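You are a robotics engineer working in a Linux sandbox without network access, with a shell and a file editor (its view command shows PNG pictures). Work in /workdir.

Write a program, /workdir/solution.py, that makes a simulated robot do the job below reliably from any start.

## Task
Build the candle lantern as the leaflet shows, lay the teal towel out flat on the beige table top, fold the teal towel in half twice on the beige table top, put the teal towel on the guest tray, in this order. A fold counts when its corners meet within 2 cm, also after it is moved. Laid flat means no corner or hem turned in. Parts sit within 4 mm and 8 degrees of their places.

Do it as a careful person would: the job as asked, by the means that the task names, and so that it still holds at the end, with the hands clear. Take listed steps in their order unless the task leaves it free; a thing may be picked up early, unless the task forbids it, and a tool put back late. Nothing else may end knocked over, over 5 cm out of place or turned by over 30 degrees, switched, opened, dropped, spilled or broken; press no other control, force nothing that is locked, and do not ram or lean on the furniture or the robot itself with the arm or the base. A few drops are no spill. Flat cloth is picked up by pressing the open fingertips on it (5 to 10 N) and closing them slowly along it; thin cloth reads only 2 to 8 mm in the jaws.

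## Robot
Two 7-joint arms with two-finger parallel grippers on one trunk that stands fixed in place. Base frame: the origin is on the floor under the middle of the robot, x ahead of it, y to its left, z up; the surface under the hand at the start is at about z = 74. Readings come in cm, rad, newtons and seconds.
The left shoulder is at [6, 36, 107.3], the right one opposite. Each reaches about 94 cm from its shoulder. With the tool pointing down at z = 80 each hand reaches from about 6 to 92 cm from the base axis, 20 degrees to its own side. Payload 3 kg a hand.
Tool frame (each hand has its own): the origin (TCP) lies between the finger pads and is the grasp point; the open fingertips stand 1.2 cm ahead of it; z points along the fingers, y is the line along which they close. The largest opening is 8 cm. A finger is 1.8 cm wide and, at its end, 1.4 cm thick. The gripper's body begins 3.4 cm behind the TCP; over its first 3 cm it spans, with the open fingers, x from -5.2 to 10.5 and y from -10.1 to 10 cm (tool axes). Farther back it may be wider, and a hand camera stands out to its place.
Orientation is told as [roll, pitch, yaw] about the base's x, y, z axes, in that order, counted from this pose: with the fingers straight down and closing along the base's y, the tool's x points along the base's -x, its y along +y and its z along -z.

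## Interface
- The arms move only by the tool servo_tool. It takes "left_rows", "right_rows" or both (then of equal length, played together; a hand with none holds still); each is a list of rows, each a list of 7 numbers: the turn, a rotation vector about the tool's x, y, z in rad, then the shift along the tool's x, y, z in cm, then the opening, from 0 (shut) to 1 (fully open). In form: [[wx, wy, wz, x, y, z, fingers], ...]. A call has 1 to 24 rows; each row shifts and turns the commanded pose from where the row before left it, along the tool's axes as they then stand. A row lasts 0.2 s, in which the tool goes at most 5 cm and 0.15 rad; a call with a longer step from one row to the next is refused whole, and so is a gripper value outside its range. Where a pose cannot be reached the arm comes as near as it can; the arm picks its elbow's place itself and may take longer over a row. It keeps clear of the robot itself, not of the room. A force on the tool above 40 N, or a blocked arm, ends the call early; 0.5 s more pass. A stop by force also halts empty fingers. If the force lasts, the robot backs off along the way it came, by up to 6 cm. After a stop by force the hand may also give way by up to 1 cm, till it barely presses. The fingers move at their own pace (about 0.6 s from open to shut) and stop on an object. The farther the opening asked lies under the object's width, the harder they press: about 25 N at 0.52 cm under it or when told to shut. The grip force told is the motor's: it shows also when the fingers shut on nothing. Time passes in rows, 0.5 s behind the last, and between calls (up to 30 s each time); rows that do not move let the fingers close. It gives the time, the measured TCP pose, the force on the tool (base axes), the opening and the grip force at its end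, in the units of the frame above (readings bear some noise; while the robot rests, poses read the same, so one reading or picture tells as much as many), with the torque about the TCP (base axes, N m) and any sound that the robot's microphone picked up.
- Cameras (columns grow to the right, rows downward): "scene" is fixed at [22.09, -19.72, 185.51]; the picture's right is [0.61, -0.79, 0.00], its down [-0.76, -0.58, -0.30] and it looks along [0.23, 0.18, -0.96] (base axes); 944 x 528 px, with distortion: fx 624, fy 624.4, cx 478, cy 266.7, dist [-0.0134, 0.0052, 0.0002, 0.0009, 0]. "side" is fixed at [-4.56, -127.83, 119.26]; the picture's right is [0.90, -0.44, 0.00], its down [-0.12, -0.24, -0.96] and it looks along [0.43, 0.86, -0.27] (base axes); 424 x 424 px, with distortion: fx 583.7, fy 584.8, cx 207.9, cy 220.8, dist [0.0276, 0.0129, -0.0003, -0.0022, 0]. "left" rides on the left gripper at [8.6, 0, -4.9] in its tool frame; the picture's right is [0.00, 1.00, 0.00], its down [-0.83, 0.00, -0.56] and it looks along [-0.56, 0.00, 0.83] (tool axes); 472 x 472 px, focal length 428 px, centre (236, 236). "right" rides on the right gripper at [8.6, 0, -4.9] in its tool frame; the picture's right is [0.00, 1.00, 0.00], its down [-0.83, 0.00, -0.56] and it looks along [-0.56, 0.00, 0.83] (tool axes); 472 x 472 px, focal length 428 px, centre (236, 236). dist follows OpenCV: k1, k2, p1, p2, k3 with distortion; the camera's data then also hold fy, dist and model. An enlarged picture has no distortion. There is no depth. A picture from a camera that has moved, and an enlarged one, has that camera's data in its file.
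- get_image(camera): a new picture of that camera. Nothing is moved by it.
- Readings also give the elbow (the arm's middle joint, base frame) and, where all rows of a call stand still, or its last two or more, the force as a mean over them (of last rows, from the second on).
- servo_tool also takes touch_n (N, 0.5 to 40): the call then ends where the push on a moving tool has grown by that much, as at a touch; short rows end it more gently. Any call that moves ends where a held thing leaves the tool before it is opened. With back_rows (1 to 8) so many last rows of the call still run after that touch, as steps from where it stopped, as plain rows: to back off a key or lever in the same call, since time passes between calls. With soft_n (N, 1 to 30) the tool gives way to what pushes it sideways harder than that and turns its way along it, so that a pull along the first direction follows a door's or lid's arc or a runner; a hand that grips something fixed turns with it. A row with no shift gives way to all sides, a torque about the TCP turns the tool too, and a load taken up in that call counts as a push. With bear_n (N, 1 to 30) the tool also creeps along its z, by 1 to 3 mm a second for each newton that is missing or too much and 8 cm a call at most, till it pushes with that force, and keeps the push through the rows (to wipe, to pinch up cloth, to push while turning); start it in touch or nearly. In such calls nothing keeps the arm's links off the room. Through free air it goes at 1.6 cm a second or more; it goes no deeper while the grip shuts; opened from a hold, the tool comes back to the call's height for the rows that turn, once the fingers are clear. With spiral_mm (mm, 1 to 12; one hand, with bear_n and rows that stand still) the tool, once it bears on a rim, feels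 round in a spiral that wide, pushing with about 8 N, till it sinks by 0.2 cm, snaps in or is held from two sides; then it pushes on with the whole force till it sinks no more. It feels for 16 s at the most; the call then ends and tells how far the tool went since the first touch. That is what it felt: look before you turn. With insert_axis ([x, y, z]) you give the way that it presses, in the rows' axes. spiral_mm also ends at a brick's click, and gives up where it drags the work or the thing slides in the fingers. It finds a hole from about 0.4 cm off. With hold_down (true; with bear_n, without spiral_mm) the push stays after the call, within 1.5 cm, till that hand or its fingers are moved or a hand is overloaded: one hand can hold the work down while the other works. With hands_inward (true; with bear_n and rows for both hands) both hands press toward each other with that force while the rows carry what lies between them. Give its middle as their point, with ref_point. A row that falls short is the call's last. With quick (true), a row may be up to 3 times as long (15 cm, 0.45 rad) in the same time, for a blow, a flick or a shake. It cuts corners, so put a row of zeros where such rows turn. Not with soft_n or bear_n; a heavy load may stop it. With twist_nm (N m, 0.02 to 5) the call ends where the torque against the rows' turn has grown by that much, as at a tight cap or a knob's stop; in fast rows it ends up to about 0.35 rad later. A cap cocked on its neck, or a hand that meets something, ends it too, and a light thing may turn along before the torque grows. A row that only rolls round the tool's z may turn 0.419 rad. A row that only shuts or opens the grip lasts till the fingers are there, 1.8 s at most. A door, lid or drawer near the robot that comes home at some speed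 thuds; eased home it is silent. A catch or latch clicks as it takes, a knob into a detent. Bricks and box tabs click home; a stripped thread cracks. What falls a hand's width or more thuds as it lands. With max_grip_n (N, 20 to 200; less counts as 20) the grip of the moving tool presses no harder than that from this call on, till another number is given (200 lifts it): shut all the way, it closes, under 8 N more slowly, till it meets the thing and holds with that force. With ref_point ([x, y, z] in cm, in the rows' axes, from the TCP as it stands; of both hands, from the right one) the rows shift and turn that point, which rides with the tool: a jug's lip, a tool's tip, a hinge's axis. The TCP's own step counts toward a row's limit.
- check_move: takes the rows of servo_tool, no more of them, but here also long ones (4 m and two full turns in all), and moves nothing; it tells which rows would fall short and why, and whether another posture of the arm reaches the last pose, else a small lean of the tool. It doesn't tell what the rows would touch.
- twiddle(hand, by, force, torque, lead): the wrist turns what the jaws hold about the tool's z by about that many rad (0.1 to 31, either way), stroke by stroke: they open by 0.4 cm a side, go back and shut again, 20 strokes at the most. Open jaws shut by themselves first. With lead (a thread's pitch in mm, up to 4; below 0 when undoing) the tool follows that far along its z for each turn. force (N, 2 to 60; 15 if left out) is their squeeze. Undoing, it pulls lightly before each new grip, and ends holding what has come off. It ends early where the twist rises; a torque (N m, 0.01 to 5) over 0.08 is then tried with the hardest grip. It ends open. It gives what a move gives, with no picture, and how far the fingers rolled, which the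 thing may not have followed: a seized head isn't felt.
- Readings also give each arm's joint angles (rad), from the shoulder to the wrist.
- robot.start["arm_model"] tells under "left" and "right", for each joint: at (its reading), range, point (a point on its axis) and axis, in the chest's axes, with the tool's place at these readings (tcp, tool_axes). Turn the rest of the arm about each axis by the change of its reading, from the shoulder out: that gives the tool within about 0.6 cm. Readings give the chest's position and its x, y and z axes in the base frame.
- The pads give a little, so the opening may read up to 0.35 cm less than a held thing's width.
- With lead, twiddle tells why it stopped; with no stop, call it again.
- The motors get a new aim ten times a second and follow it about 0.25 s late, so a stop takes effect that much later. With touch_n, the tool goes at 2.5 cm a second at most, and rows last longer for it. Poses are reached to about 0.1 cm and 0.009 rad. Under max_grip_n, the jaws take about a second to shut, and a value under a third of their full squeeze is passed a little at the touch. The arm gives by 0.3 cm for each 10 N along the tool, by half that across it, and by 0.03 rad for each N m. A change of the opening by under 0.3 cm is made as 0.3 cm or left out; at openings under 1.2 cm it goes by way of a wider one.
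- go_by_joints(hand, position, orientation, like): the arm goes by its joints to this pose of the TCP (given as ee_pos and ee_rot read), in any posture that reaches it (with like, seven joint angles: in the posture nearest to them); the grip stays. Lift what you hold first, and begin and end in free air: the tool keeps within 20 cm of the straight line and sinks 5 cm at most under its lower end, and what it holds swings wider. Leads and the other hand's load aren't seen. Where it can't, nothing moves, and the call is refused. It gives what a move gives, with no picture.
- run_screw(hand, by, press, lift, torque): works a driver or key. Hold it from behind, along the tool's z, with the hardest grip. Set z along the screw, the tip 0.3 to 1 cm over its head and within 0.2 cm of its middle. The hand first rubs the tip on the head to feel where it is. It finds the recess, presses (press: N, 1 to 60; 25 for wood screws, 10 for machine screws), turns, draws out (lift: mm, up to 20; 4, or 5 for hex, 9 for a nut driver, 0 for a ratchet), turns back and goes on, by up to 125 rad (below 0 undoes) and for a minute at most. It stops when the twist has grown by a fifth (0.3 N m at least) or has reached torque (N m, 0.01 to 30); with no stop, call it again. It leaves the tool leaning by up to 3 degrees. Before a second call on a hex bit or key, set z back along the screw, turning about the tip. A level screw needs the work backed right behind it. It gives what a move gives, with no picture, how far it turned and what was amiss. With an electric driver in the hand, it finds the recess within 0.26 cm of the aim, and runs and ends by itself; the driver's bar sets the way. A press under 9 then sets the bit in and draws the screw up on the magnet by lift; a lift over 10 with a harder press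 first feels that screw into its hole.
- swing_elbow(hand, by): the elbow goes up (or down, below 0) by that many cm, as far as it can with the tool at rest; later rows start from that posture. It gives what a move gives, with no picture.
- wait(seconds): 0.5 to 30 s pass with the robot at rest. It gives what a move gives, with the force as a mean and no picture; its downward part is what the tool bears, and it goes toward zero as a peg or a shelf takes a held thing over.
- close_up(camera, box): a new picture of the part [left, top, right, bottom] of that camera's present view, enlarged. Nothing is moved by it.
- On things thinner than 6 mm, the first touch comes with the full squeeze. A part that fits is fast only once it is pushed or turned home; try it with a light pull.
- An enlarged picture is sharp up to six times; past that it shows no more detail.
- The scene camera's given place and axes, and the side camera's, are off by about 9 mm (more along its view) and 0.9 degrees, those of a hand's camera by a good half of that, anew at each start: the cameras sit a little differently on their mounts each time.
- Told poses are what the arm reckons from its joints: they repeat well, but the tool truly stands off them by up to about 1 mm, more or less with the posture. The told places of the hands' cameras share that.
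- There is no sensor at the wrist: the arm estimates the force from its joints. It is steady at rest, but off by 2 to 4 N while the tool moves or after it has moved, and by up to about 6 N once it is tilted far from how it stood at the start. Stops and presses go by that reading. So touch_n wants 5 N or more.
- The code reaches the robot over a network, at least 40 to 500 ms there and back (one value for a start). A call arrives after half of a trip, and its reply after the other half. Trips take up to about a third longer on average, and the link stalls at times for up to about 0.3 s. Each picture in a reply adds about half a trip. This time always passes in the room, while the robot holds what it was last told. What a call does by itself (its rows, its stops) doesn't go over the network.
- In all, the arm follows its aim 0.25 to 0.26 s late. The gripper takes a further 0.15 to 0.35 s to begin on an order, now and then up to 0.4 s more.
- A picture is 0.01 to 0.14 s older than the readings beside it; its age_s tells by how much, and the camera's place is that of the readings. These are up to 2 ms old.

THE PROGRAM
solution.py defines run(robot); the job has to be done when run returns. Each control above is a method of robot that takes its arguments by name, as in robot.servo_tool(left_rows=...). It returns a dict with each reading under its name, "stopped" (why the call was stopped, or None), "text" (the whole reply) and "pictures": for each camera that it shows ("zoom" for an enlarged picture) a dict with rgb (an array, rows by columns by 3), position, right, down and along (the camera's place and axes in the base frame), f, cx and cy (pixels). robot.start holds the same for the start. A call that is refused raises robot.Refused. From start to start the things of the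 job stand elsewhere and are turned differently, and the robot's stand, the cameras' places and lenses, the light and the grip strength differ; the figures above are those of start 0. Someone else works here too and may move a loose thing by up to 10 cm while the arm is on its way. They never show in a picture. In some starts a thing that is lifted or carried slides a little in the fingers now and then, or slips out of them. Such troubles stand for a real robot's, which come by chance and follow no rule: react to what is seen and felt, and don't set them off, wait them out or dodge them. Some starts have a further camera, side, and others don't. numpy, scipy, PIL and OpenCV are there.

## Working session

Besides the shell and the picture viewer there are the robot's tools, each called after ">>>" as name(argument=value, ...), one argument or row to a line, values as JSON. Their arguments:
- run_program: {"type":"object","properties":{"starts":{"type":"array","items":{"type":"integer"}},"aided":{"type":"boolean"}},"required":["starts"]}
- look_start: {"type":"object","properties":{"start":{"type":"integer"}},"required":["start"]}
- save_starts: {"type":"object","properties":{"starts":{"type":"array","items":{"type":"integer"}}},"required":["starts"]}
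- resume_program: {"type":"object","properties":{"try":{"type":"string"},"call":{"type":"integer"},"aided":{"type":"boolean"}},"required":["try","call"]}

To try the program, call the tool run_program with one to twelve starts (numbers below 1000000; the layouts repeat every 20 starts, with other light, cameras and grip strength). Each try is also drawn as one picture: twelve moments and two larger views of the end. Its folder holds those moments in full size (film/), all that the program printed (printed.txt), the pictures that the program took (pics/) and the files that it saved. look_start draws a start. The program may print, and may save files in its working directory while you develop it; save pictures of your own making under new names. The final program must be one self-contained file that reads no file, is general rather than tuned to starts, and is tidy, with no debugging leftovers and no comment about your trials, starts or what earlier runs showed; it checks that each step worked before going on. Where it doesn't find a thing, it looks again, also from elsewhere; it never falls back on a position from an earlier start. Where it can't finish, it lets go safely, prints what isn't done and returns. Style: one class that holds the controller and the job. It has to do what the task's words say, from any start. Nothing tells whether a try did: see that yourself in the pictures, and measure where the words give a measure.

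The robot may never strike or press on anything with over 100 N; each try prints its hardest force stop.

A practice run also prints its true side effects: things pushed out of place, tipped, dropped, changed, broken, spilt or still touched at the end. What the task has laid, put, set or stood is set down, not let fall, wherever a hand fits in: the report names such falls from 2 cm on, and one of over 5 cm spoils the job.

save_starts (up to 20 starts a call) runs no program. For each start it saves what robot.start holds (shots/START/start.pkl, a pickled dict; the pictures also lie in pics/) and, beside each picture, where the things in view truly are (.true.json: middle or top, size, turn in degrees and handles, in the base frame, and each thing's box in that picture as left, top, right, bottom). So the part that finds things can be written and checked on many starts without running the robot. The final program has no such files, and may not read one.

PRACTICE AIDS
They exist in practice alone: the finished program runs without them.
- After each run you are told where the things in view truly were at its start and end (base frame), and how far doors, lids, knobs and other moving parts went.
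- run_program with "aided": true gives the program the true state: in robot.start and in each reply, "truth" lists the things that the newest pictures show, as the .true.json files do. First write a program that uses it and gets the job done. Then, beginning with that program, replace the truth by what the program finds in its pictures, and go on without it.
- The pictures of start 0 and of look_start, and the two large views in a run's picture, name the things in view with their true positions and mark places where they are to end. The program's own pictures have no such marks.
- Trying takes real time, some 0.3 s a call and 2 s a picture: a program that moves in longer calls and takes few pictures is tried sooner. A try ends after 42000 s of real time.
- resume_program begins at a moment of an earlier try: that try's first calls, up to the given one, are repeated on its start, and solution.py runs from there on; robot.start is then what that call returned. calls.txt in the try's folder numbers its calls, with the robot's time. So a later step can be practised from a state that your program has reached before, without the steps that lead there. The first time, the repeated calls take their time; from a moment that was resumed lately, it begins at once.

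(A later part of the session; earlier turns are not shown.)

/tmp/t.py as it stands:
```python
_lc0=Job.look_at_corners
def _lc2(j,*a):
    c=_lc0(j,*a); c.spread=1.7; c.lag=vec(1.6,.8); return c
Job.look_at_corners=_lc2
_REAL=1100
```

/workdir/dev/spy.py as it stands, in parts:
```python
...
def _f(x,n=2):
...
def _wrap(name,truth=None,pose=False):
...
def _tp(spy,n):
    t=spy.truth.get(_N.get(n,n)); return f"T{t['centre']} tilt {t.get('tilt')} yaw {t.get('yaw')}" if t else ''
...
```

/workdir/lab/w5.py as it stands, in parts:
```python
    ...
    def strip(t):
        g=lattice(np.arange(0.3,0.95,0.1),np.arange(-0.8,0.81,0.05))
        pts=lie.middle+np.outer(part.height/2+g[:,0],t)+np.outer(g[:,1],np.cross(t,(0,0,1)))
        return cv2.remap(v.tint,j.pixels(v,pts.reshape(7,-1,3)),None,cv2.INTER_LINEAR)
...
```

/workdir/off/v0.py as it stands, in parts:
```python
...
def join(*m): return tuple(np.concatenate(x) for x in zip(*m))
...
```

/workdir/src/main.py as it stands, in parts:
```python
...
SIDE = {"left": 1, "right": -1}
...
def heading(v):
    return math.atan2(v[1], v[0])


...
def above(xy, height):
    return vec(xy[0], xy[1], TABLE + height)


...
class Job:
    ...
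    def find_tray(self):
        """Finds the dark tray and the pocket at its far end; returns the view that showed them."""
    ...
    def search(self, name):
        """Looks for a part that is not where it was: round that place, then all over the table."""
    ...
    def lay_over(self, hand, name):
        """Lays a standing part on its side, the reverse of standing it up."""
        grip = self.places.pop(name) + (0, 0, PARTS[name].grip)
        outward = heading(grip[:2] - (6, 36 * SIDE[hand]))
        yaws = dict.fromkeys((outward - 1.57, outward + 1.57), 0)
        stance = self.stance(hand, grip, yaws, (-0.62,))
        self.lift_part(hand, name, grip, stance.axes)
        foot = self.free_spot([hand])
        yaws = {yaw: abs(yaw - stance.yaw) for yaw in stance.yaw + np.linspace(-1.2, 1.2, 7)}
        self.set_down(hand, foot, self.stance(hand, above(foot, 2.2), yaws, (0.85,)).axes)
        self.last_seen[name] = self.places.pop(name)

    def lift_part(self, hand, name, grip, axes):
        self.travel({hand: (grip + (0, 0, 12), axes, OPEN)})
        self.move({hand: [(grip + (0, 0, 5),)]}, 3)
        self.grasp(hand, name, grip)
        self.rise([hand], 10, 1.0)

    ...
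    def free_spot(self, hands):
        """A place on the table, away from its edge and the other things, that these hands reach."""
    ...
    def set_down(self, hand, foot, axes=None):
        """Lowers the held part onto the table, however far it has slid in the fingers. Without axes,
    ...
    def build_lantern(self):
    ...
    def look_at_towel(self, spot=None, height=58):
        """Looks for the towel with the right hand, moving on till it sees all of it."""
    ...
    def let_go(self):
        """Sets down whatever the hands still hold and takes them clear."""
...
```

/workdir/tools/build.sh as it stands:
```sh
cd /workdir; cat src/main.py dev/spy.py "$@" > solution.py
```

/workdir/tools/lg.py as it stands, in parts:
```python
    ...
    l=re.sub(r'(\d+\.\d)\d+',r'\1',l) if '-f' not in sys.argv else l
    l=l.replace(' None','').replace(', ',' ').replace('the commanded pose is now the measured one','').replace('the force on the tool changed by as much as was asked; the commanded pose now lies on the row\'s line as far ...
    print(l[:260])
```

>>> run_program(
  starts=[205,208,214,217,202,213],
  aided=true,
)

```text
start 205: the program ran to its end; ended at 359 s after 157 calls; force stops 0; side effects: none; picture: runs/064_start205/film.png
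truly, at the start (base frame, cm): brass candle cup middle [53.2, 52.3, 75.1], turned 73.0 degrees; votive candle middle [55.9, 35.4, 76.7], turned -8.0 degrees; amber glass chimney middle [45.7, 32.8, 78.2], turned -49.0 degrees; teal towel middle [61.1, -0.5, 75.9], its own corners [[54.0, 1.8, 74.3], [62.8, 13.3, 75.3], [72.0, -10.6, 74.3], [52.0, -15.5, 74.3]], 33% lying open; beige table top top [73.4, -4.0, 74.0], turned -90.0 degrees; guest tray top [56.9, -38.5, 74.6], turned -90.0 degrees; guest tray middle [60.4, -38.5, 75.1], turned -90.0 degrees
truly, at the end (base frame, cm): brass candle cup middle [53.2, 52.3, 75.1], turned 73.0 degrees; votive candle middle [53.5, 17.6, 76.7], turned -137.0 degrees; amber glass chimney middle [45.7, 32.8, 78.2], turned -49.0 degrees; teal towel middle [61.1, -0.5, 75.9], its own corners [[54.1, 1.7, 74.3], [62.8, 13.3, 75.3], [72.0, -10.6, 74.3], [52.0, -15.5, 74.3]], 33% lying open; beige table top top [73.4, -4.0, 74.0], turned -90.0 degrees; guest tray top [56.9, -38.5, 74.6], turned -90.0 degrees; guest tray middle [60.4, -38.5, 75.1], turned -90.0 degrees

start 208: the program ran to its end; ended at 270 s after 143 calls; force stops 0; side effects: none; picture: runs/064_start208/film.png
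truly, at the start (base frame, cm): brass candle cup middle [31.5, 19.7, 75.1], turned 111.0 degrees; votive candle middle [56.5, 39.4, 76.7], turned -72.0 degrees; amber glass chimney middle [45.5, 51.8, 78.2], turned -46.0 degrees; teal towel middle [45.7, 2.8, 75.9], its own corners [[39.6, 6.0, 74.3], [48.4, 15.5, 74.8], [53.3, -9.6, 74.3], [33.1, -0.5, 75.0]], 29% lying open; beige table top top [58.4, 1.0, 74.0], turned -90.0 degrees; guest tray top [41.9, -33.5, 74.6], turned -90.0 degrees; guest tray middle [45.4, -33.5, 75.1], turned -90.0 degrees; leaflet middle [77.2, 6.5, 87.3], turned -101.0 degrees
truly, at the end (base frame, cm): brass candle cup middle [31.5, 19.7, 75.1], turned 111.0 degrees; votive candle middle [43.1, 22.7, 76.7], turned 177.0 degrees; amber glass chimney middle [45.5, 51.8, 78.2], turned -46.0 degrees; teal towel middle [45.7, 2.9, 75.9], its own corners [[39.6, 6.0, 74.3], [48.4, 15.5, 74.7], [53.3, -9.6, 74.3], [33.1, -0.5, 75.0]], 29% lying open; beige table top top [58.4, 1.0, 74.0], turned -90.0 degrees; guest tray top [41.9, -33.5, 74.6], turned -90.0 degrees; guest tray middle [45.4, -33.5, 75.1], turned -90.0 degrees

start 214: the program ran to its end; ended at 149 s after 90 calls; force stops 0; side effects: none; picture: runs/064_start214/film.png
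truly, at the start (base frame, cm): brass candle cup middle [54.2, 28.6, 75.1], turned -85.0 degrees; votive candle middle [71.6, 33.5, 76.7], turned 105.0 degrees; amber glass chimney middle [69.9, 23.5, 78.2], turned -22.0 degrees; teal towel middle [70.1, -18.7, 76.0], its own corners [[66.2, -13.2, 74.3], [80.2, -9.8, 75.0], [71.9, -34.5, 74.3], [56.8, -17.1, 77.0]], 30% lying open; beige table top top [78.4, -14.0, 74.0], turned -90.0 degrees; guest tray top [61.9, -48.5, 74.6], turned -90.0 degrees; guest tray middle [65.4, -48.5, 75.1], turned -90.0 degrees
truly, at the end (base frame, cm): brass candle cup middle [54.2, 28.6, 75.1], turned -85.0 degrees; votive candle middle [57.9, 13.5, 76.7], turned -163.0 degrees; amber glass chimney middle [69.9, 23.5, 78.2], turned -22.0 degrees; teal towel middle [70.1, -18.7, 76.0], its own corners [[66.2, -13.2, 74.3], [80.2, -9.8, 75.0], [71.9, -34.5, 74.3], [56.8, -17.1, 77.0]], 30% lying open; beige table top top [78.4, -14.0, 74.0], turned -90.0 degrees; guest tray top [61.9, -48.5, 74.6], turned -90.0 degrees

start 217: the program ran to its end; ended at 325 s after 165 calls; force stops 0; side effects: none; picture: runs/064_start217/film.png
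truly, at the start (base frame, cm): brass candle cup middle [71.8, 50.3, 75.1], turned -157.0 degrees; votive candle middle [49.8, 44.0, 76.7], turned 103.0 degrees; amber glass chimney middle [73.6, 34.1, 78.2], turned 46.0 degrees; teal towel middle [58.8, 0.0, 75.9], its own corners [[55.2, 6.3, 74.3], [69.2, 8.4, 75.6], [58.8, -14.1, 74.3], [43.2, -1.9, 74.3]], 31% lying open; beige table top top [68.4, 1.0, 74.0], turned -90.0 degrees; guest tray top [51.9, -33.5, 74.6], turned -90.0 degrees; guest tray middle [55.4, -33.5, 75.1], turned -90.0 degrees; leaflet middle [86.6, 5.5, 87.3], turned -75.0 degrees
truly, at the end (base frame, cm): brass candle cup middle [71.8, 50.3, 75.1], turned -157.0 degrees; votive candle middle [49.0, 14.3, 76.7], turned 126.0 degrees; amber glass chimney middle [73.6, 34.1, 78.2], turned 46.0 degrees; teal towel middle [58.8, 0.0, 75.9], its own corners [[55.2, 6.3, 74.3], [69.2, 8.4, 75.7], [58.8, -14.1, 74.3], [43.2, -1.9, 74.3]], 31% lying open; beige table top top [68.4, 1.0, 74.0], turned -90.0 degrees; guest tray top [51.9, -33.5, 74.6], turned -90.0 degrees; guest tray middle [55.4, -33.5, 75.1], turned -90.0 degrees

start 202: the program ran to its end; ended at 341 s after 144 calls; force stops 0; side effects: none; picture: runs/064_start202/film.png
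truly, at the start (base frame, cm): brass candle cup middle [40.5, 36.3, 75.1], turned -168.0 degrees; votive candle middle [52.4, 40.1, 76.7], turned -110.0 degrees; amber glass chimney middle [54.3, 27.2, 78.2], turned 126.0 degrees; teal towel middle [45.5, -5.3, 76.0], its own corners [[39.1, -2.5, 74.3], [48.8, 7.4, 74.8], [53.6, -18.0, 74.3], [35.5, -8.2, 76.0]], 29% lying open; beige table top top [58.4, -4.0, 74.0], turned -90.0 degrees; guest tray top [41.9, -38.5, 74.6], turned -90.0 degrees; leaflet middle [75.9, 7.2, 87.3], turned -103.0 degrees; guest tray middle [45.4, -38.5, 75.1], turned -90.0 degrees
truly, at the end (base frame, cm): brass candle cup middle [40.5, 36.3, 75.1], turned -168.0 degrees; votive candle middle [43.0, 13.5, 76.7], turned 139.0 degrees; amber glass chimney middle [54.3, 27.2, 78.2], turned 126.0 degrees; teal towel middle [45.5, -5.3, 75.9], its own corners [[39.2, -2.7, 74.3], [48.8, 7.4, 74.6], [53.6, -18.0, 74.3], [35.5, -8.2, 76.0]], 29% lying open; beige table top top [58.4, -4.0, 74.0], turned -90.0 degrees; guest tray top [41.9, -38.5, 74.6], turned -90.0 degrees; guest tray middle [45.4, -38.5, 75.1], turned -90.0 degrees

start 213: the program ran to its end; ended at 292 s after 145 calls; force stops 0; side effects: none; picture: runs/064_start213/film.png
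truly, at the start (base frame, cm): brass candle cup middle [51.8, 30.7, 75.1], turned 145.0 degrees; votive candle middle [63.9, 39.0, 76.7], turned -90.0 degrees; amber glass chimney middle [66.3, 54.0, 78.2], turned -74.0 degrees; teal towel middle [73.6, -1.9, 76.1], its own corners [[69.1, 3.1, 74.3], [79.7, 10.4, 75.8], [79.8, -11.1, 74.3], [61.0, -4.3, 77.3]], 29% lying open; beige table top top [78.4, 1.0, 74.0], turned -90.0 degrees; guest tray top [61.9, -33.5, 74.6], turned -90.0 degrees; guest tray middle [65.4, -33.5, 75.1], turned -90.0 degrees
truly, at the end (base frame, cm): brass candle cup middle [51.8, 30.7, 75.1], turned 145.0 degrees; votive candle middle [58.9, 12.5, 76.7], turned -69.0 degrees; amber glass chimney middle [66.3, 54.0, 78.2], turned -74.0 degrees; teal towel middle [73.6, -1.9, 76.1], its own corners [[69.1, 3.2, 74.3], [79.7, 10.4, 75.8], [79.8, -11.1, 74.3], [61.0, -4.3, 77.3]], 29% lying open; beige table top top [78.4, 1.0, 74.0], turned -90.0 degrees; guest tray top [61.9, -33.5, 74.6], turned -90.0 degrees; guest tray middle [65.4, -33.5, 75.1], turned -90.0 degrees
```

```bash
cd /workdir; cp src/main.py solution.py; for s in 205 208 214 217 202 213; do echo == $s; grep -E "Setback|FINISHED|lay_over|stand_up|fit_fallen|grasp|wick|SHORT|ELBOW|!!|Error|END" runs/064_start$s/log.txt | sed -E 's/\| .*//; s/np.float64//g' | cut -c1-200; done
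```

```text
== 205
Setback moved
135s #72  grasp left candle -> None T[55.9, 26.3, 76.7] tilt 0 yaw -18.0[0.0, -0.623, 1.381] 
157s #78 lay_over left candle -> None T[52.6, 16.2, 75.9] tilt 90 yaw -34.0 
Setback laid over on purpose
178s #91    wick_score v36 -> 0.16 
178s #91    wick_score v36 -> 0.01 
178s #91   fit_fallen v36 candle -> (middle=[52.60 16.10 75.85] tops=([0.57 0.82 0.00])) T[52.6, 16.2, 75.9] tilt 90 yaw -34.0
191s #95   grasp left candle -> None T[52.7, 16.2, 75.8] tilt 90 yaw -34.0[0.003, 0.84, -2.166] 
217s #103  stand_up candle -> True T[53.5, 17.8, 76.7] tilt 180 yaw -14.0 
224s #107  wick_score v38 -> 0.01 
237s #111   grasp right candle -> None T[53.6, 17.9, 76.7] tilt 180 yaw -14.0[0.0, -0.618, 2.419] 
257s #117  lay_over right candle -> None T[54.8, 17.6, 75.9] tilt 90 yaw 94.0 
257s #117 pick right candle -> RAISED the candle stood wick down T[54.8, 17.6, 75.9] tilt 90 yaw 94.0 
Setback the candle stood wick down
   SHORT right ['let_go'] [58.0 -38.0 118.0] [55.0 -11.2 106.3] [-1.038, 1.724, 1.915, 2.33, -1.635, 1.401, -3.641]
288s #131    wick_score v43 -> 0.24 
288s #131    wick_score v43 -> 0.00 
288s #131   fit_fallen v43 candle -> (middle=[54.70 17.55 75.85] tops=([1.00 0.07 0.00])) T[54.8, 17.6, 75.9] tilt 90 yaw 94.0
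298s #135   grasp left candle -> None T[54.8, 17.6, 75.8] tilt 90 yaw 94.0[-0.003, 0.848, 0.068] 
325s #143  stand_up candle -> True T[53.3, 17.4, 76.7] tilt 0 yaw -138.0 
332s #147  wick_score v45 -> 0.18 
338s #149  grasp right candle -> None T[53.3, 17.4, 76.7] tilt 0 yaw -137.0[0.002, 0.0, 0.0] 
FINISHED candle
END 359.1 real 211
== 208
72s #47  grasp left candle -> None T[56.5, 39.4, 76.7] tilt 0 yaw -73.0[0.002, -0.623, -1.501] 
   !! #48 stopped in row 8 (left hand): the held thing left the tool; the commanded pose is now the measured one
74s #48 lay_over left candle -> RAISED stopped in row 8 (left hand): the held thing left the tool;  T[51.7, 39.8, 75.9] tilt 90 yaw -95.0 
Setback stopped in row 8 (left hand): the held thing left the tool; the commanded pose is now the measured one
93s #62    wick_score v25 -> 0.21 
93s #62    wick_score v25 -> 0.01 
93s #62   fit_fallen v25 candle -> (middle=[51.85 39.75 75.85] tops=([-1.00 0.08 0.00])) T[51.7, 39.8, 75.9] tilt 90 yaw -95.0
101s #66   grasp left candle -> None T[51.7, 39.8, 75.9] tilt 90 yaw -94.0[0.002, 0.845, -0.075] 
126s #75  stand_up candle -> True T[43.1, 22.7, 76.7] tilt 180 yaw 143.0 
131s #79  wick_score v27 -> 0.01 
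141s #83   grasp left candle -> None T[43.2, 22.6, 76.7] tilt 180 yaw 143.0[0.005, -0.619, -1.915] 
159s #89  lay_over left candle -> None T[44.1, 23.6, 75.9] tilt 90 yaw 138.0 
159s #89 pick left candle -> RAISED the candle stood wick down T[44.1, 23.6, 75.9] tilt 90 yaw 138.0 
Setback the candle stood wick down
179s #102    wick_score v32 -> 0.28 
179s #102    wick_score v32 -> 0.01 
179s #102   fit_fallen v32 candle -> (middle=[44.10 23.60 75.85] tops=([0.67 0.74 0.00])) T[44.1, 23.6, 75.9] tilt 90 yaw 138.0
188s #106   grasp left candle -> None T[44.1, 23.6, 75.9] tilt 90 yaw 138.0[0.005, 0.848, 0.829] 
215s #115  stand_up candle -> True T[43.0, 22.3, 76.7] tilt 0 yaw 177.0 
219s #119  wick_score v34 -> 0.18 
224s #121  grasp left candle -> None T[43.0, 22.3, 76.7] tilt 0 yaw 177.0[-0.002, 0.002, 0.002] 
247s #133  wick_score v36 -> 0.18 
251s #135  grasp right candle -> None T[42.9, 22.7, 76.7] tilt 1 yaw 177.0[0.0, -0.002, -0.002] 
FINISHED candle
END 269.7 real 155
== 214
69s #46  grasp left candle -> RAISED the fingers met something on the way down to the candle T[71.6, 33.5, 76.7] tilt 0 yaw 105.0[-0.011, -0.581, 1.533] 
69s #46 lay_over left candle -> RAISED the fingers met something on the way down to the candle T[71.6, 33.5, 76.7] tilt 0 yaw 105.0 
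Setback the fingers met something on the way down to the candle
96s #67  wick_score v29 -> 0.38 
101s #69  grasp left candle -> None T[71.6, 33.5, 76.7] tilt 0 yaw 105.0[-0.002, -0.003, -1.602] 
126s #80  wick_score v31 -> 0.25 
130s #82  grasp right candle -> None T[60.0, 13.7, 76.7] tilt 0 yaw -151.0[-0.002, -0.002, 0.197] 
FINISHED candle
END 148.9 real 86
== 217
Setback moved
107s #69  grasp left candle -> None T[53.7, 51.3, 76.7] tilt 0 yaw 102.0[-0.002, -0.623, 1.88] 
125s #75 lay_over left candle -> None T[48.3, 12.8, 75.9] tilt 90 yaw -5.0 
Setback laid over on purpose
145s #88    wick_score v35 -> 0.23 
145s #88    wick_score v35 -> 0.01 
145s #88   fit_fallen v35 candle -> (middle=[48.30 12.75 75.85] tops=([0.08 1.00 0.00])) T[48.3, 12.8, 75.9] tilt 90 yaw -5.0
155s #92   grasp left candle -> None T[48.3, 12.9, 75.9] tilt 90 yaw -6.0[-0.003, 0.852, -1.651] 
179s #100  stand_up candle -> True T[49.0, 14.4, 76.7] tilt 180 yaw -102.0 
185s #104  wick_score v37 -> 0.01 
195s #108   grasp right candle -> None T[48.9, 14.3, 76.7] tilt 179 yaw -103.0[0.002, -0.622, -0.709] 
214s #114  lay_over right candle -> None T[47.7, 15.3, 75.9] tilt 90 yaw -131.0 
214s #114 pick right candle -> RAISED the candle stood wick down T[47.7, 15.3, 75.9] tilt 90 yaw -131.0 
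Setback the candle stood wick down
230s #126    wick_score v42 -> 0.18 
230s #126    wick_score v42 -> 0.00 
230s #126   fit_fallen v42 candle -> (middle=[47.70 15.25 75.85] tops=([-0.76 0.65 0.00])) T[47.7, 15.3, 75.9] tilt 90 yaw -131.0
239s #130   grasp left candle -> None T[47.7, 15.3, 75.8] tilt 90 yaw -131.0[0.0, 0.007, -0.709] 
262s #139    wick_score v43 -> 0.35 
262s #139    wick_score v43 -> 0.01 
262s #139   fit_fallen v43 candle -> (middle=[48.15 12.85 75.85] tops=([0.45 0.89 0.00])) T[48.2, 12.9, 75.9] tilt 90 yaw 153.0
271s #143   grasp left candle -> None T[48.2, 12.9, 75.8] tilt 90 yaw 153.0[-0.002, 0.857, 1.096] 
296s #151  stand_up candle -> True T[48.6, 14.1, 76.7] tilt 0 yaw 126.0 
302s #155  wick_score v45 -> 0.20 
306s #157  grasp right candle -> None T[48.6, 14.1, 76.7] tilt 0 yaw 126.0[0.0, 0.002, 0.002] 
FINISHED candle
END 324.7 real 192
== 202
86s #46  grasp left candle -> None T[52.2, 40.1, 76.7] tilt 0 yaw -111.0[-0.003, -0.623, -1.477] 
105s #52 lay_over left candle -> None T[42.7, 14.9, 75.9] tilt 90 yaw -175.0 
Setback laid over on purpose
127s #65    wick_score v24 -> 0.02 
127s #65    wick_score v24 -> 0.12 
127s #65   fit_fallen v24 candle -> (middle=[42.70 15.00 75.85] tops=([0.07 -1.00 -0.00])) T[42.7, 14.9, 75.9] tilt 90 yaw -175.0
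138s #69   grasp left candle -> None T[42.7, 14.9, 75.8] tilt 90 yaw -176.0[-0.002, -0.002, -1.503] 
163s #78    wick_score v25 -> 0.15 
163s #78    wick_score v25 -> 0.01 
163s #78   fit_fallen v25 candle -> (middle=[43.45 14.85 75.85] tops=([0.50 0.87 0.00])) T[43.6, 14.9, 75.9] tilt 90 yaw -31.0
175s #82   grasp left candle -> None T[43.6, 15.0, 75.8] tilt 90 yaw -30.0[-0.005, 0.85, -2.095] 
207s #91  stand_up candle -> True T[42.8, 13.5, 76.7] tilt 180 yaw 85.0 
214s #95  wick_score v27 -> 0.00 
226s #99   grasp right candle -> None T[42.7, 13.5, 76.7] tilt 180 yaw 85.0[0.003, -0.62, 2.501] 
245s #105  lay_over right candle -> None T[43.6, 12.1, 75.9] tilt 90 yaw 54.0 
245s #105 pick right candle -> RAISED the candle stood wick down T[43.6, 12.1, 75.9] tilt 90 yaw 54.0 
Setback the candle stood wick down
267s #117    wick_score v32 -> 0.01 
267s #117    wick_score v32 -> 0.10 
267s #117   fit_fallen v32 candle -> (middle=[43.40 12.10 75.85] tops=([0.81 -0.58 -0.00])) T[43.6, 12.1, 75.9] tilt 90 yaw 54.0
277s #121   grasp left candle -> None T[43.6, 12.1, 75.8] tilt 90 yaw 54.0[0.005, 0.852, -0.614] 
308s #130  stand_up candle -> True T[42.7, 13.2, 76.7] tilt 0 yaw 140.0 
315s #134  wick_score v34 -> 0.16 
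320s #136  grasp right candle -> None T[42.7, 13.1, 76.7] tilt 0 yaw 139.0[-0.002, -0.002, 0.002] 
FINISHED candle
END 341.2 real 209
== 213
76s #49  grasp left candle -> None T[63.9, 39.0, 76.7] tilt 0 yaw -90.0[-0.004, -0.623, 1.627] 
95s #55 lay_over left candle -> None T[62.5, 10.9, 75.9] tilt 90 yaw -178.0 
Setback laid over on purpose
113s #68    wick_score v26 -> 0.16 
113s #68    wick_score v26 -> 0.01 
113s #68   fit_fallen v26 candle -> (middle=[62.50 10.90 75.85] tops=([-0.05 1.00 0.00])) T[62.5, 10.9, 75.9] tilt 90 yaw -178.0
123s #72   grasp left candle -> None T[62.5, 10.9, 75.9] tilt 90 yaw -177.0[-0.011, 0.846, -1.527] 
147s #80  stand_up candle -> True T[60.9, 10.6, 76.7] tilt 180 yaw 85.0 
153s #84  wick_score v28 -> 0.00 
163s #88   grasp right candle -> None T[60.9, 10.6, 76.7] tilt 180 yaw 85.0[0.001, -0.614, -0.867] 
181s #94  lay_over right candle -> None T[59.8, 11.7, 75.8] tilt 90 yaw 41.0 
181s #94 pick right candle -> RAISED the candle stood wick down T[59.8, 11.7, 75.8] tilt 90 yaw 41.0 
Setback the candle stood wick down
198s #106    wick_score v33 -> 0.22 
198s #106    wick_score v33 -> 0.01 
198s #106   fit_fallen v33 candle -> (middle=[59.85 11.70 75.85] tops=([-0.64 0.77 0.00])) T[59.8, 11.7, 75.8] tilt 90 yaw 41.0
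207s #110   grasp left candle -> None T[59.9, 11.7, 75.8] tilt 90 yaw 39.0[-0.003, 0.002, -0.869] 
230s #119    wick_score v34 -> 0.26 
230s #119    wick_score v34 -> 0.01 
230s #119   fit_fallen v34 candle -> (middle=[58.05 11.10 75.85] tops=([0.44 0.90 0.00])) T[58.1, 11.0, 75.8] tilt 90 yaw -26.0
239s #123   grasp left candle -> None T[58.1, 11.0, 75.8] tilt 90 yaw -26.0[-0.005, 0.856, 1.112] 
263s #131  stand_up candle -> True T[58.9, 12.4, 76.7] tilt 0 yaw -69.0 
269s #135  wick_score v36 -> 0.22 
273s #137  grasp right candle -> None T[58.9, 12.5, 76.7] tilt 0 yaw -69.0[-0.003, -0.002, 0.0] 
FINISHED candle
END 292.2 real 172
```

```bash
cd /workdir; python3 - <<'E'
s=open('src/main.py').read()
old=s[s.index("        outward = heading(grip[:2] - (6, 36 * SIDE[hand]))\n        yaws = dict.fromkeys"):s.index("        self.last_seen[name] = self.places.pop(name)\n\n    def lift_part")]
new='''        yaws = np.linspace(-2, 2, 11)
        stance = self.stance(hand, grip, dict.fromkeys(yaws, 0), (-0.62,))
        self.lift_part(hand, name, grip, stance.axes)
        foot, ease = self.free_spot([hand]), {yaw: abs(yaw - stance.yaw) for yaw in yaws}
        self.set_down(hand, foot, self.stance(hand, above(foot, 2.2), ease, (0.85,)).axes)
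'''
s=s.replace(old,new)
open('src/main.py','w').write(s)
E
cat > dev/c2.py <<'E'
_CAP=1200
for _n in('fallen_spots',): _wrap(_n)
_wrap('wick_score')
_wrap('fit_fallen',lambda j,s,v,n,*a:_tp(s,n)); _wrap('stand_up',lambda j,s,n,*a:_tp(s,n),True); _wrap('lay_over',lambda j,s,h,n:_tp(s,n),True); _wrap('grasp',lambda j,s,h,n,*a:_tp(s,n)+str(j.state[h+'_ee_rot']),True)
_S=Record(first=set(_TOPPLE))
_pk=Job.pick
def _pick(j,hand,name):
    if name in _S.first and hand=='right':
        _S.first.discard(name); j.lay_over(hand,name); raise RuntimeError('laid over on purpose')
    return _pk(j,hand,name)
Job.pick=_pick
def _job(j):
    try: j.build_lantern(); print('FINISHED')
    except RuntimeError as t: print('FAILED',t)
    j.let_go(); j.find_tray(); t=j.look_at_towel(); print('TOWEL',_f(t))
E
echo "_TOPPLE=['chimney']" > /tmp/t.py; sh tools/build.sh /tmp/t.py dev/c2.py; timeout 250 python3 tools/mock.py 5 | tail -5; tail -3 /tmp/mock/log.txt | cut -c1-200
cat > tools/lant.py <<'E'
import sys,glob,re
for d in sorted(glob.glob(f'/workdir/runs/{sys.argv[1]}_start*')):
    L=open(d+'/log.txt').read().split('\n')
    ev=[re.sub(r'stopped in row \d+ ','',l.strip())[:95] for l in L if re.search(r'^Setback|FINISHED|FAILED|SHORT|ELBOW|Error|SPIRAL|stand_up|-> False',l)]
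    ev=[re.sub(r' T\[.*','',e) for e in ev]
    print(d[-3:],' | '.join(ev))
E
```

```text
256s #172 look_at_towel  -> towel(area 259 20.0x19.6 at [60.4 -0.6] ax [-0.01 1.00] tips [51 9]54 [52 -9]82 [70 9]83 [69 -10]108 [53 8]153) v47 T 
TOWEL towel(area 259 20.0x19.6 at [60.4 -0.6] ax [-0.01 1.00] tips [51 9]54 [52 -9]82 [70 9]83 [69 -10]108 [53 8]153)
END 256.5 real 5
```

>>> run_program(
  starts=[800,801,802,803,804,805,806,807,808,809],
  aided=true,
)

```text
start 800: the program ran to its end; ended at 300 s after 169 calls; force stops 0; side effects: none; picture: runs/065_start800/film.png
truly, at the start (base frame, cm): brass candle cup middle [47.4, 36.3, 75.1], turned 120.0 degrees; votive candle middle [33.4, 17.6, 76.7], turned 42.0 degrees; amber glass chimney middle [50.2, 21.9, 78.2], turned -113.0 degrees; teal towel middle [50.0, -12.5, 76.1], its own corners [[43.2, -10.2, 74.3], [52.0, 0.4, 75.0], [60.7, -22.1, 74.3], [38.8, -16.4, 75.2]], 27% lying open; beige table top top [63.4, -14.0, 74.0], turned -90.0 degrees; guest tray top [46.9, -48.5, 74.6], turned -90.0 degrees; guest tray middle [50.4, -48.5, 75.1], turned -90.0 degrees; leaflet middle [84.0, 0.4, 87.3], turned -92.0 degrees
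truly, at the end (base frame, cm): brass candle cup middle [63.8, -48.4, 75.7], turned -9.0 degrees; votive candle middle [63.9, -48.5, 77.7], turned 52.0 degrees; amber glass chimney middle [63.9, -48.5, 79.2], turned -112.0 degrees; teal towel middle [50.0, -12.5, 76.1], its own corners [[43.2, -10.2, 74.3], [52.0, 0.4, 75.0], [60.7, -22.1, 74.3], [38.8, -16.4, 75.2]], 27% lying open; beige table top top [63.4, -14.0, 74.0], turned -90.0 degrees; guest tray top [46.9, -48.5, 74.6], turned -90.0 degrees

start 801: the program ran to its end; ended at 326 s after 192 calls; force stops 0; side effects: none; picture: runs/065_start801/film.png
truly, at the start (base frame, cm): brass candle cup middle [36.4, 31.9, 75.1], turned 126.0 degrees; votive candle middle [48.8, 30.5, 76.7], turned -69.0 degrees; amber glass chimney middle [63.9, 37.5, 78.2], turned 77.0 degrees; teal towel middle [49.1, -7.9, 76.0], its own corners [[45.3, -1.7, 74.3], [59.5, 0.4, 74.8], [49.1, -21.9, 74.3], [38.0, -3.1, 75.2]], 29% lying open; beige table top top [63.4, -9.0, 74.0], turned -90.0 degrees; guest tray top [46.9, -43.5, 74.6], turned -90.0 degrees; leaflet middle [81.0, 9.7, 87.3], turned -75.0 degrees; guest tray middle [50.4, -43.5, 75.1], turned -90.0 degrees
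truly, at the end (base frame, cm): brass candle cup middle [64.0, -43.4, 75.7], turned 128.0 degrees; votive candle middle [64.1, -43.4, 77.7], turned -68.0 degrees; amber glass chimney middle [64.1, -43.4, 79.2], turned 15.0 degrees; teal towel middle [49.1, -7.9, 76.0], its own corners [[45.3, -1.7, 74.3], [59.5, 0.4, 74.8], [49.1, -21.9, 74.3], [38.0, -3.1, 75.2]], 29% lying open; beige table top top [63.4, -9.0, 74.0], turned -90.0 degrees; guest tray top [46.9, -43.5, 74.6], turned -90.0 degrees

start 802: the program ran to its end; ended at 330 s after 180 calls; force stops 0; side effects: none; picture: runs/065_start802/film.png
truly, at the start (base frame, cm): brass candle cup middle [40.5, 36.3, 75.1], turned -168.0 degrees; votive candle middle [52.4, 40.1, 76.7], turned -110.0 degrees; amber glass chimney middle [54.3, 27.2, 78.2], turned 126.0 degrees; teal towel middle [45.5, -5.3, 76.0], its own corners [[39.1, -2.5, 74.3], [48.8, 7.4, 74.8], [53.6, -18.0, 74.3], [35.5, -8.2, 76.0]], 29% lying open; beige table top top [58.4, -4.0, 74.0], turned -90.0 degrees; guest tray top [41.9, -38.5, 74.6], turned -90.0 degrees; leaflet middle [75.9, 7.2, 87.3], turned -103.0 degrees; guest tray middle [45.4, -38.5, 75.1], turned -90.0 degrees
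truly, at the end (base frame, cm): brass candle cup middle [59.1, -38.6, 75.7], turned -172.0 degrees; votive candle middle [59.2, -38.7, 77.7], turned -69.0 degrees; amber glass chimney middle [59.3, -38.6, 79.2], turned 126.0 degrees; teal towel middle [45.5, -5.3, 76.0], its own corners [[39.1, -2.5, 74.3], [48.8, 7.4, 74.8], [53.6, -18.0, 74.3], [35.5, -8.2, 76.0]], 29% lying open; beige table top top [58.4, -4.0, 74.0], turned -90.0 degrees; guest tray top [42.0, -38.6, 74.6], turned -90.0 degrees

start 803: the program ran to its end; ended at 317 s after 186 calls; force stops 0; side effects: none; picture: runs/065_start803/film.png
truly, at the start (base frame, cm): brass candle cup middle [50.6, 40.7, 75.1], turned 177.0 degrees; votive candle middle [66.5, 25.8, 76.7], turned 173.0 degrees; amber glass chimney middle [48.2, 25.6, 78.2], turned -119.0 degrees; teal towel middle [63.6, -11.4, 76.0], its own corners [[57.9, -7.9, 74.3], [67.7, 1.0, 74.7], [70.7, -23.5, 74.3], [51.0, -14.4, 74.6]], 28% lying open; beige table top top [73.4, -9.0, 74.0], turned -90.0 degrees; guest tray top [56.9, -43.5, 74.6], turned -90.0 degrees; leaflet middle [85.2, 2.9, 87.3], turned -91.0 degrees; guest tray middle [60.4, -43.5, 75.1], turned -90.0 degrees
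truly, at the end (base frame, cm): brass candle cup middle [73.8, -43.5, 75.7], turned 137.0 degrees; votive candle middle [73.9, -43.5, 77.7], turned 172.0 degrees; amber glass chimney middle [73.8, -43.5, 79.2], turned 170.0 degrees; teal towel middle [63.6, -11.4, 76.0], its own corners [[57.9, -7.9, 74.3], [67.7, 1.0, 74.7], [70.7, -23.5, 74.3], [51.0, -14.4, 74.6]], 28% lying open; beige table top top [73.4, -9.0, 74.0], turned -90.0 degrees; guest tray top [56.9, -43.5, 74.6], turned -90.0 degrees

start 804: the program ran to its end; ended at 352 s after 191 calls; force stops 0; side effects: none; picture: runs/065_start804/film.png
truly, at the start (base frame, cm): brass candle cup middle [37.7, 37.5, 75.1], turned -103.0 degrees; votive candle middle [43.4, 45.9, 76.7], turned -49.0 degrees; amber glass chimney middle [55.9, 36.2, 78.2], turned 3.0 degrees; teal towel middle [41.7, 2.3, 76.0], its own corners [[37.0, 6.9, 74.3], [49.7, 12.5, 74.7], [45.3, -13.3, 74.3], [30.0, 3.9, 74.8]], 29% lying open; beige table top top [58.4, 1.0, 74.0], turned -90.0 degrees; guest tray top [41.9, -33.5, 74.6], turned -90.0 degrees; guest tray middle [45.4, -33.5, 75.1], turned -90.0 degrees; leaflet middle [76.2, 13.8, 87.3], turned -96.0 degrees
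truly, at the end (base frame, cm): brass candle cup middle [58.8, -33.3, 75.7], turned -148.0 degrees; votive candle middle [58.8, -33.2, 77.7], turned -47.0 degrees; amber glass chimney middle [58.9, -33.3, 79.2], turned -106.0 degrees; teal towel middle [41.7, 2.3, 76.0], its own corners [[37.0, 6.9, 74.3], [49.7, 12.5, 74.7], [45.3, -13.3, 74.3], [30.0, 3.9, 74.8]], 29% lying open; beige table top top [58.4, 1.0, 74.0], turned -90.0 degrees; guest tray top [41.9, -33.4, 74.6], turned -90.0 degrees

start 805: the program ran to its end; ended at 344 s after 179 calls; force stops 0; side effects: none; picture: runs/065_start805/film.png
truly, at the start (base frame, cm): brass candle cup middle [53.2, 52.3, 75.1], turned 73.0 degrees; votive candle middle [55.9, 35.4, 76.7], turned -8.0 degrees; amber glass chimney middle [45.7, 32.8, 78.2], turned -49.0 degrees; teal towel middle [61.1, -0.5, 75.9], its own corners [[54.0, 1.8, 74.3], [62.8, 13.3, 75.3], [72.0, -10.6, 74.3], [52.0, -15.5, 74.3]], 33% lying open; beige table top top [73.4, -4.0, 74.0], turned -90.0 degrees; guest tray top [56.9, -38.5, 74.6], turned -90.0 degrees; guest tray middle [60.4, -38.5, 75.1], turned -90.0 degrees; leaflet middle [89.9, -3.2, 87.3], turned -93.0 degrees
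truly, at the end (base frame, cm): brass candle cup middle [73.8, -38.0, 75.7], turned -19.0 degrees; votive candle middle [73.8, -37.9, 77.7], turned -15.0 degrees; amber glass chimney middle [73.9, -37.9, 79.2], turned -110.0 degrees; teal towel middle [61.1, -0.4, 75.9], its own corners [[54.0, 1.8, 74.3], [62.8, 13.3, 75.3], [72.0, -10.6, 74.3], [52.0, -15.5, 74.3]], 33% lying open; beige table top top [73.4, -4.0, 74.0], turned -90.0 degrees; guest tray top [56.9, -38.2, 74.6], turned -89.0 degrees

start 806: the program ran to its end; ended at 374 s after 172 calls; force stops 0; side effects: none; picture: runs/065_start806/film.png
truly, at the start (base frame, cm): brass candle cup middle [65.6, 37.3, 75.1], turned 106.0 degrees; votive candle middle [69.2, 21.6, 76.7], turned 121.0 degrees; amber glass chimney middle [48.1, 29.2, 78.2], turned 104.0 degrees; teal towel middle [63.7, 0.0, 76.1], its own corners [[60.2, 6.1, 74.3], [74.1, 8.2, 75.3], [62.6, -13.5, 74.3], [52.6, 4.2, 74.4]], 27% lying open; beige table top top [73.4, -4.0, 74.0], turned -90.0 degrees; guest tray top [56.9, -38.5, 74.6], turned -90.0 degrees; guest tray middle [60.4, -38.5, 75.1], turned -90.0 degrees; leaflet middle [87.7, 13.2, 87.3], turned -79.0 degrees
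truly, at the end (base frame, cm): brass candle cup middle [73.9, -38.5, 75.7], turned 102.0 degrees; votive candle middle [73.9, -38.4, 77.7], turned 116.0 degrees; amber glass chimney middle [73.9, -38.6, 79.2], turned 42.0 degrees; teal towel middle [63.7, 0.0, 76.1], its own corners [[60.2, 6.1, 74.3], [74.1, 8.2, 75.3], [62.6, -13.5, 74.3], [52.6, 4.2, 74.4]], 27% lying open; beige table top top [73.4, -4.0, 74.0], turned -90.0 degrees; guest tray top [56.7, -38.4, 74.6], turned -90.0 degrees

start 807: the program ran to its end; ended at 297 s after 188 calls; force stops 0; side effects: none; picture: runs/065_start807/film.png
truly, at the start (base frame, cm): brass candle cup middle [59.7, 17.0, 75.1], turned -93.0 degrees; votive candle middle [41.6, 44.1, 76.7], turned 171.0 degrees; amber glass chimney middle [46.7, 36.1, 78.2], turned 180.0 degrees; teal towel middle [53.8, -9.6, 75.9], its own corners [[49.5, -3.7, 74.3], [62.4, 0.8, 76.3], [55.7, -24.0, 74.3], [37.8, -14.4, 74.3]], 31% lying open; beige table top top [68.4, -4.0, 74.0], turned -90.0 degrees; guest tray top [51.9, -38.5, 74.6], turned -90.0 degrees; guest tray middle [55.4, -38.5, 75.1], turned -90.0 degrees; leaflet middle [87.8, -5.0, 87.3], turned -91.0 degrees
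truly, at the end (base frame, cm): brass candle cup middle [69.0, -38.4, 75.7], turned -94.0 degrees; votive candle middle [69.0, -38.4, 77.7], turned -135.0 degrees; amber glass chimney middle [68.9, -38.4, 79.2], turned 180.0 degrees; teal towel middle [53.8, -9.6, 75.9], its own corners [[49.5, -3.7, 74.3], [62.4, 0.8, 76.3], [55.7, -24.0, 74.3], [37.8, -14.4, 74.3]], 31% lying open; beige table top top [68.4, -4.0, 74.0], turned -90.0 degrees; guest tray top [51.9, -38.5, 74.6], turned -90.0 degrees

start 808: the program ran to its end; ended at 255 s after 162 calls; force stops 0; side effects: none; picture: runs/065_start808/film.png
truly, at the start (base frame, cm): brass candle cup middle [31.5, 19.7, 75.1], turned 111.0 degrees; votive candle middle [56.5, 39.4, 76.7], turned -72.0 degrees; amber glass chimney middle [45.5, 51.8, 78.2], turned -46.0 degrees; teal towel middle [45.7, 2.8, 75.9], its own corners [[39.6, 6.0, 74.3], [48.4, 15.5, 74.8], [53.3, -9.6, 74.3], [33.1, -0.5, 75.0]], 29% lying open; beige table top top [58.4, 1.0, 74.0], turned -90.0 degrees; guest tray top [41.9, -33.5, 74.6], turned -90.0 degrees; guest tray middle [45.4, -33.5, 75.1], turned -90.0 degrees; leaflet middle [77.2, 6.5, 87.3], turned -101.0 degrees
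truly, at the end (base frame, cm): brass candle cup middle [58.9, -33.6, 75.7], turned 110.0 degrees; votive candle middle [58.9, -33.7, 77.7], turned -72.0 degrees; amber glass chimney middle [58.9, -33.6, 79.2], turned -45.0 degrees; teal towel middle [45.7, 2.8, 75.9], its own corners [[39.6, 6.0, 74.3], [48.4, 15.5, 74.8], [53.3, -9.6, 74.3], [33.1, -0.5, 75.0]], 29% lying open; beige table top top [58.4, 1.0, 74.0], turned -90.0 degrees; guest tray top [41.9, -33.5, 74.6], turned -90.0 degrees

start 809: the program ran to its end; ended at 384 s after 226 calls; force stops 0; side effects: none; picture: runs/065_start809/film.png
truly, at the start (base frame, cm): brass candle cup middle [56.5, 41.5, 75.1], turned 63.0 degrees; votive candle middle [57.9, 30.3, 76.7], turned 9.0 degrees; amber glass chimney middle [69.7, 27.3, 78.2], turned -159.0 degrees; teal towel middle [54.2, -8.4, 76.1], its own corners [[47.6, -5.0, 74.3], [57.6, 4.4, 75.0], [61.8, -19.8, 74.3], [43.4, -10.6, 75.7]], 29% lying open; beige table top top [68.4, -9.0, 74.0], turned -90.0 degrees; guest tray top [51.9, -43.5, 74.6], turned -90.0 degrees; guest tray middle [55.4, -43.5, 75.1], turned -90.0 degrees; leaflet middle [80.8, -1.4, 87.3], turned -92.0 degrees
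truly, at the end (base frame, cm): brass candle cup middle [68.8, -43.4, 75.7], turned 136.0 degrees; votive candle middle [68.8, -43.4, 77.7], turned -71.0 degrees; amber glass chimney middle [68.8, -43.4, 79.2], turned 149.0 degrees; teal towel middle [54.2, -8.4, 76.1], its own corners [[47.6, -5.0, 74.3], [57.6, 4.4, 75.0], [61.8, -19.8, 74.3], [43.4, -10.6, 75.7]], 29% lying open; beige table top top [68.4, -9.0, 74.0], turned -90.0 degrees; guest tray top [51.8, -43.5, 74.6], turned -90.0 degrees
```

```bash
cd /workdir; python3 tools/lant.py 065
```

```text
800 Setback: (right hand): the held thing left the tool; the commanded pose is now the measured one | SHORT right ['lay_over'] [49.6 13.4 92.6] [50.2 9.6 94.5] [1.494, 1.71, -1.972, 1.094, 1.382, 2 | SHORT right ['lay_over'] [49.6 13.4 85.6] [50.1 9.6 94.0] [1.501, 1.716, -1.965, 1.101, 1.382,  | Setback: the fingers missed the chimney | SPIRAL from [63.94 -48.68 83.45] by [-0.01 0.18 -1.78] | FINISHED
801 Setback: the cup is no longer where it was | Setback: laid over on purpose | 286s #167  stand_up chimney -> True | SPIRAL from [64.04 -43.28 83.41] by [0.10 -0.21 -1.80] | FINISHED
802 Setback: the cup is no longer where it was | SHORT right ['lay_over'] [42.6 13.5 92.6] [43.7 10.1 94.1] [1.714, 1.723, -1.904, 1.325, 1.295, | SHORT right ['lay_over'] [42.6 13.5 85.6] [43.6 10.2 94.0] [1.714, 1.723, -1.902, 1.323, 1.297, | Setback: the fingers missed the chimney | SPIRAL from [58.89 -38.61 83.31] by [0.33 0.05 -1.77] | FINISHED
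803 Setback: (right hand): the held thing left the tool; the commanded pose is now the measured one | Setback: laid over on purpose | 282s #162  stand_up chimney -> True | FINISHED
804 Setback: laid over on purpose | 285s #154  stand_up chimney -> True | SPIRAL from [58.82 -33.11 83.39] by [0.10 -0.17 -1.77] | FINISHED
805 Setback: laid over on purpose | 301s #156  stand_up chimney -> True | SPIRAL from [74.23 -38.16 83.41] by [0.05 0.28 -1.74] | FINISHED
806 Setback: laid over on purpose | 314s #149  stand_up chimney -> True | SPIRAL from [73.67 -38.26 83.36] by [0.22 -0.29 -1.76] | FINISHED
807 Setback: (left hand): the held thing left the tool; the commanded pose is now the measured one | Setback: (left hand): the held thing left the tool; the commanded pose is now the measured one | SHORT right ['lay_over'] [48.6 13.5 92.6] [49.2 9.9 94.5] [1.52, 1.724, -1.981, 1.127, 1.391, 2 | SHORT right ['lay_over'] [48.6 13.5 85.6] [49.3 9.8 94.4] [1.522, 1.724, -1.979, 1.127, 1.391,  | Setback: the fingers missed the chimney | FINISHED
808 SHORT right ['lay_over'] [39.0 20.5 92.6] [41.0 13.9 95.3] [1.726, 1.723, -1.963, 1.251, 1.363, | SHORT right ['lay_over'] [39.0 20.5 85.6] [40.6 14.2 94.7] [1.733, 1.728, -1.955, 1.243, 1.361, | Setback: the fingers missed the chimney | FINISHED
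809 SPIRAL from [68.92 -43.68 78.02] by [-0.11 0.05 -0.91] | Setback: (left hand): the held thing left the tool; the commanded pose is now the measured one | Setback: the candle is no longer where it was | SHORT left ['pick'] [64.4 30.0 82.2] [64.6 30.0 83.3] [0.093, 0.471, -0.014, 2.117, 0.614, 0.50 | Setback: the fingers met something on the way down to the candle | Setback: the fingers met something on the way down to the candle | SPIRAL from [68.84 -43.90 79.98] by [-0.11 0.23 -0.78] | Setback: laid over on purpose | 345s #203  stand_up chimney -> True | SPIRAL from [68.69 -43.73 83.43] by [0.16 0.32 -1.84] | FINISHED
```

```bash
cd /workdir; grep -n -A42 -m1 "left the tool" runs/065_start809/log.txt | sed -E 's/np.float64//g' | cut -c1-230; ls runs/065_start809/*.pkl | sed -n 28,52p | xargs -n1 basename | tr '\n' ' '
```

```text
32:   !! #83 stopped in row 5 (left hand): the held thing left the tool; the commanded pose is now the measured one
33-126s #83 pick left candle -> RAISED stopped in row 5 (left hand): the held thing left the tool;  T[57.9, 30.4, 76.7] tilt 0 yaw 9.0 | L[57.9 30.4 82.1] g0.0 f[-0 -1 -1]
34-Setback: stopped in row 5 (left hand): the held thing left the tool; the commanded pose is now the measured one
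35-131s #86 let_go  -> None 
36-132s #88 find_tray  -> v30 (middle=[54.92 -43.77] length=34.61 width=22.07 axis=[1.00 0.01])T[55.4, -43.5, 75.1] tilt 0 yaw -90.0
37-136s #91  sight_ring left -> ([58.06 30.44 79.20] v31) 
38-138s #93 pick left candle -> RAISED the candle is no longer where it was T[64.5, 29.9, 76.7] tilt 0 yaw 8.0 | L[58.1 30.5 82.2] g7.97 f[-1 -0 1]
39-Setback: the candle is no longer where it was
40-141s #94 let_go  -> None 
41-142s #96 find_tray  -> v33 (middle=[54.97 -43.83] length=34.60 width=21.98 axis=[1.00 0.01])T[55.4, -43.5, 75.1] tilt 0 yaw -90.0
42-151s #103  find_parts  -> {can:[64.00 29.80 74.00]} T[64.5, 29.9, 76.7]
43-151s #103 search candle -> None 
44-154s #105  sight_ring left -> ([64.42 29.98 79.20] v37) 
45-   SHORT left ['pick'] [64.4 30.0 82.2] [64.6 30.0 83.3] [0.093, 0.471, -0.014, 2.117, 0.614, 0.508, 1.342]
46-156s #107  wick_score v38 -> 0.20 
47-158s #108  grasp left candle -> RAISED the fingers met something on the way down to the candle T[64.5, 29.9, 76.7] tilt 0 yaw 8.0[-0.052, 0.305, 1.787] | L[64.7 30.1 83.2] g7.99 f[-1 -1 0]
48-158s #108 pick left candle -> RAISED the fingers met something on the way down to the candle T[64.5, 29.9, 76.7] tilt 0 yaw 8.0 | L[64.7 30.1 83.2] g7.99 f[-1 -1 0]
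49-Setback: the fingers met something on the way down to the candle
50-162s #109 let_go  -> None 
51-163s #111 find_tray  -> v39 (middle=[54.90 -43.90] length=34.40 width=22.00 axis=[1.00 -0.00])T[55.4, -43.5, 75.1] tilt 0 yaw -90.0
52-169s #114  sight_ring left -> ([64.42 29.99 79.20] v40) 
53-171s #116  wick_score v41 -> 0.26 
54-172s #117  grasp left candle -> RAISED the fingers met something on the way down to the candle T[64.5, 29.9, 76.7] tilt 0 yaw 8.0[-0.05, 0.461, 1.786] | L[64.7 30.2 82.9] g7.97 f[-2 -1 -1]
55-172s #117 pick left candle -> RAISED the fingers met something on the way down to the candle T[64.5, 29.9, 76.7] tilt 0 yaw 8.0 | L[64.7 30.2 82.9] g7.97 f[-2 -1 -1]
56-Setback: the fingers met something on the way down to the candle
57-176s #118 let_go  -> None 
58-178s #120 find_tray  -> v42 (middle=[55.00 -43.70] length=34.60 width=22.00 axis=[1.00 -0.00])T[55.4, -43.5, 75.1] tilt 0 yaw -90.0
59-183s #123  sight_ring left -> ([64.41 30.00 79.20] v43) 
60-185s #125  wick_score v44 -> 0.21 
61-189s #127  grasp left candle -> None T[64.4, 29.8, 76.7] tilt 0 yaw 7.0[-0.003, 0.445, 1.801] | L[64.4 30.0 78.3] g3.7 f[-1 -1 -1]
62-192s #128 pick left candle -> 0 T[64.3, 29.8, 84.7] tilt 0 yaw 7.0 | L[64.3 30.0 86.2] g3.7 f[-1 -2 -3]
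63-192s #128 free_spot  -> [59.40 14.30 74.00] 
64-205s #133 set_down left -> None  | L[59.4 14.2 90.3] g7.97 f[-1 2 -3]
65-211s #136  sight_ring right -> ([59.21 13.94 79.20] v45) 
66-213s #138  wick_score v46 -> 0.18 
67-217s #140  grasp right candle -> None T[59.3, 14.0, 76.7] tilt 0 yaw -61.0[0.003, -0.003, 0.197] | R[59.2 14.0 78.2] g3.73 f[1 -1 1]
68-217s #141  foot_offset v47 candle -> -0.18 
69-219s #142 pick right candle -> -0.18 T[59.3, 14.0, 84.7] tilt 0 yaw -61.0 | R[59.2 13.9 86.2] g3.73 f[0 -1 -2]
70-224s #145  sight_ring right -> ([68.91 -43.83 76.80] v48) 
71-224s #145  foot_offset v48 candle -> -0.32 
72-   !! #148 stopped in row 2 (right hand): it sank and bears again, or is held from two sides; the commanded pose is now t
73-   SPIRAL from [68.84 -43.90 79.98] by [-0.11 0.23 -0.78]
74-238s #152   sight_ring right -> ([68.72 -43.80 80.20] v49) 
p028_sight_ring_l.pkl p029_pick_l.pkl p030_find_tray_r.pkl p031_sight_ring_l.pkl p032_pick_l.pkl p033_find_tray_r.pkl p034_search_l.pkl p035_search_l.pkl p036_search_l.pkl p037_sight_ring_l.pkl p038_pick_l.pkl p039_find_tray_r.pkl p040_sight_ring_l.pkl p041_pick_l.pkl p042_find_tray_r.pkl p043_sight_ring_l.pkl p044_pick_l.pkl p045_sight_ring_r.pkl p046_pick_r.pkl p047_pick_r.pkl p048_sight_ring_r.pkl p049_sight_ring_r.pkl p050_sight_ring_l.pkl p051_sight_ring_l.pkl p052_pick_l.pkl 
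```

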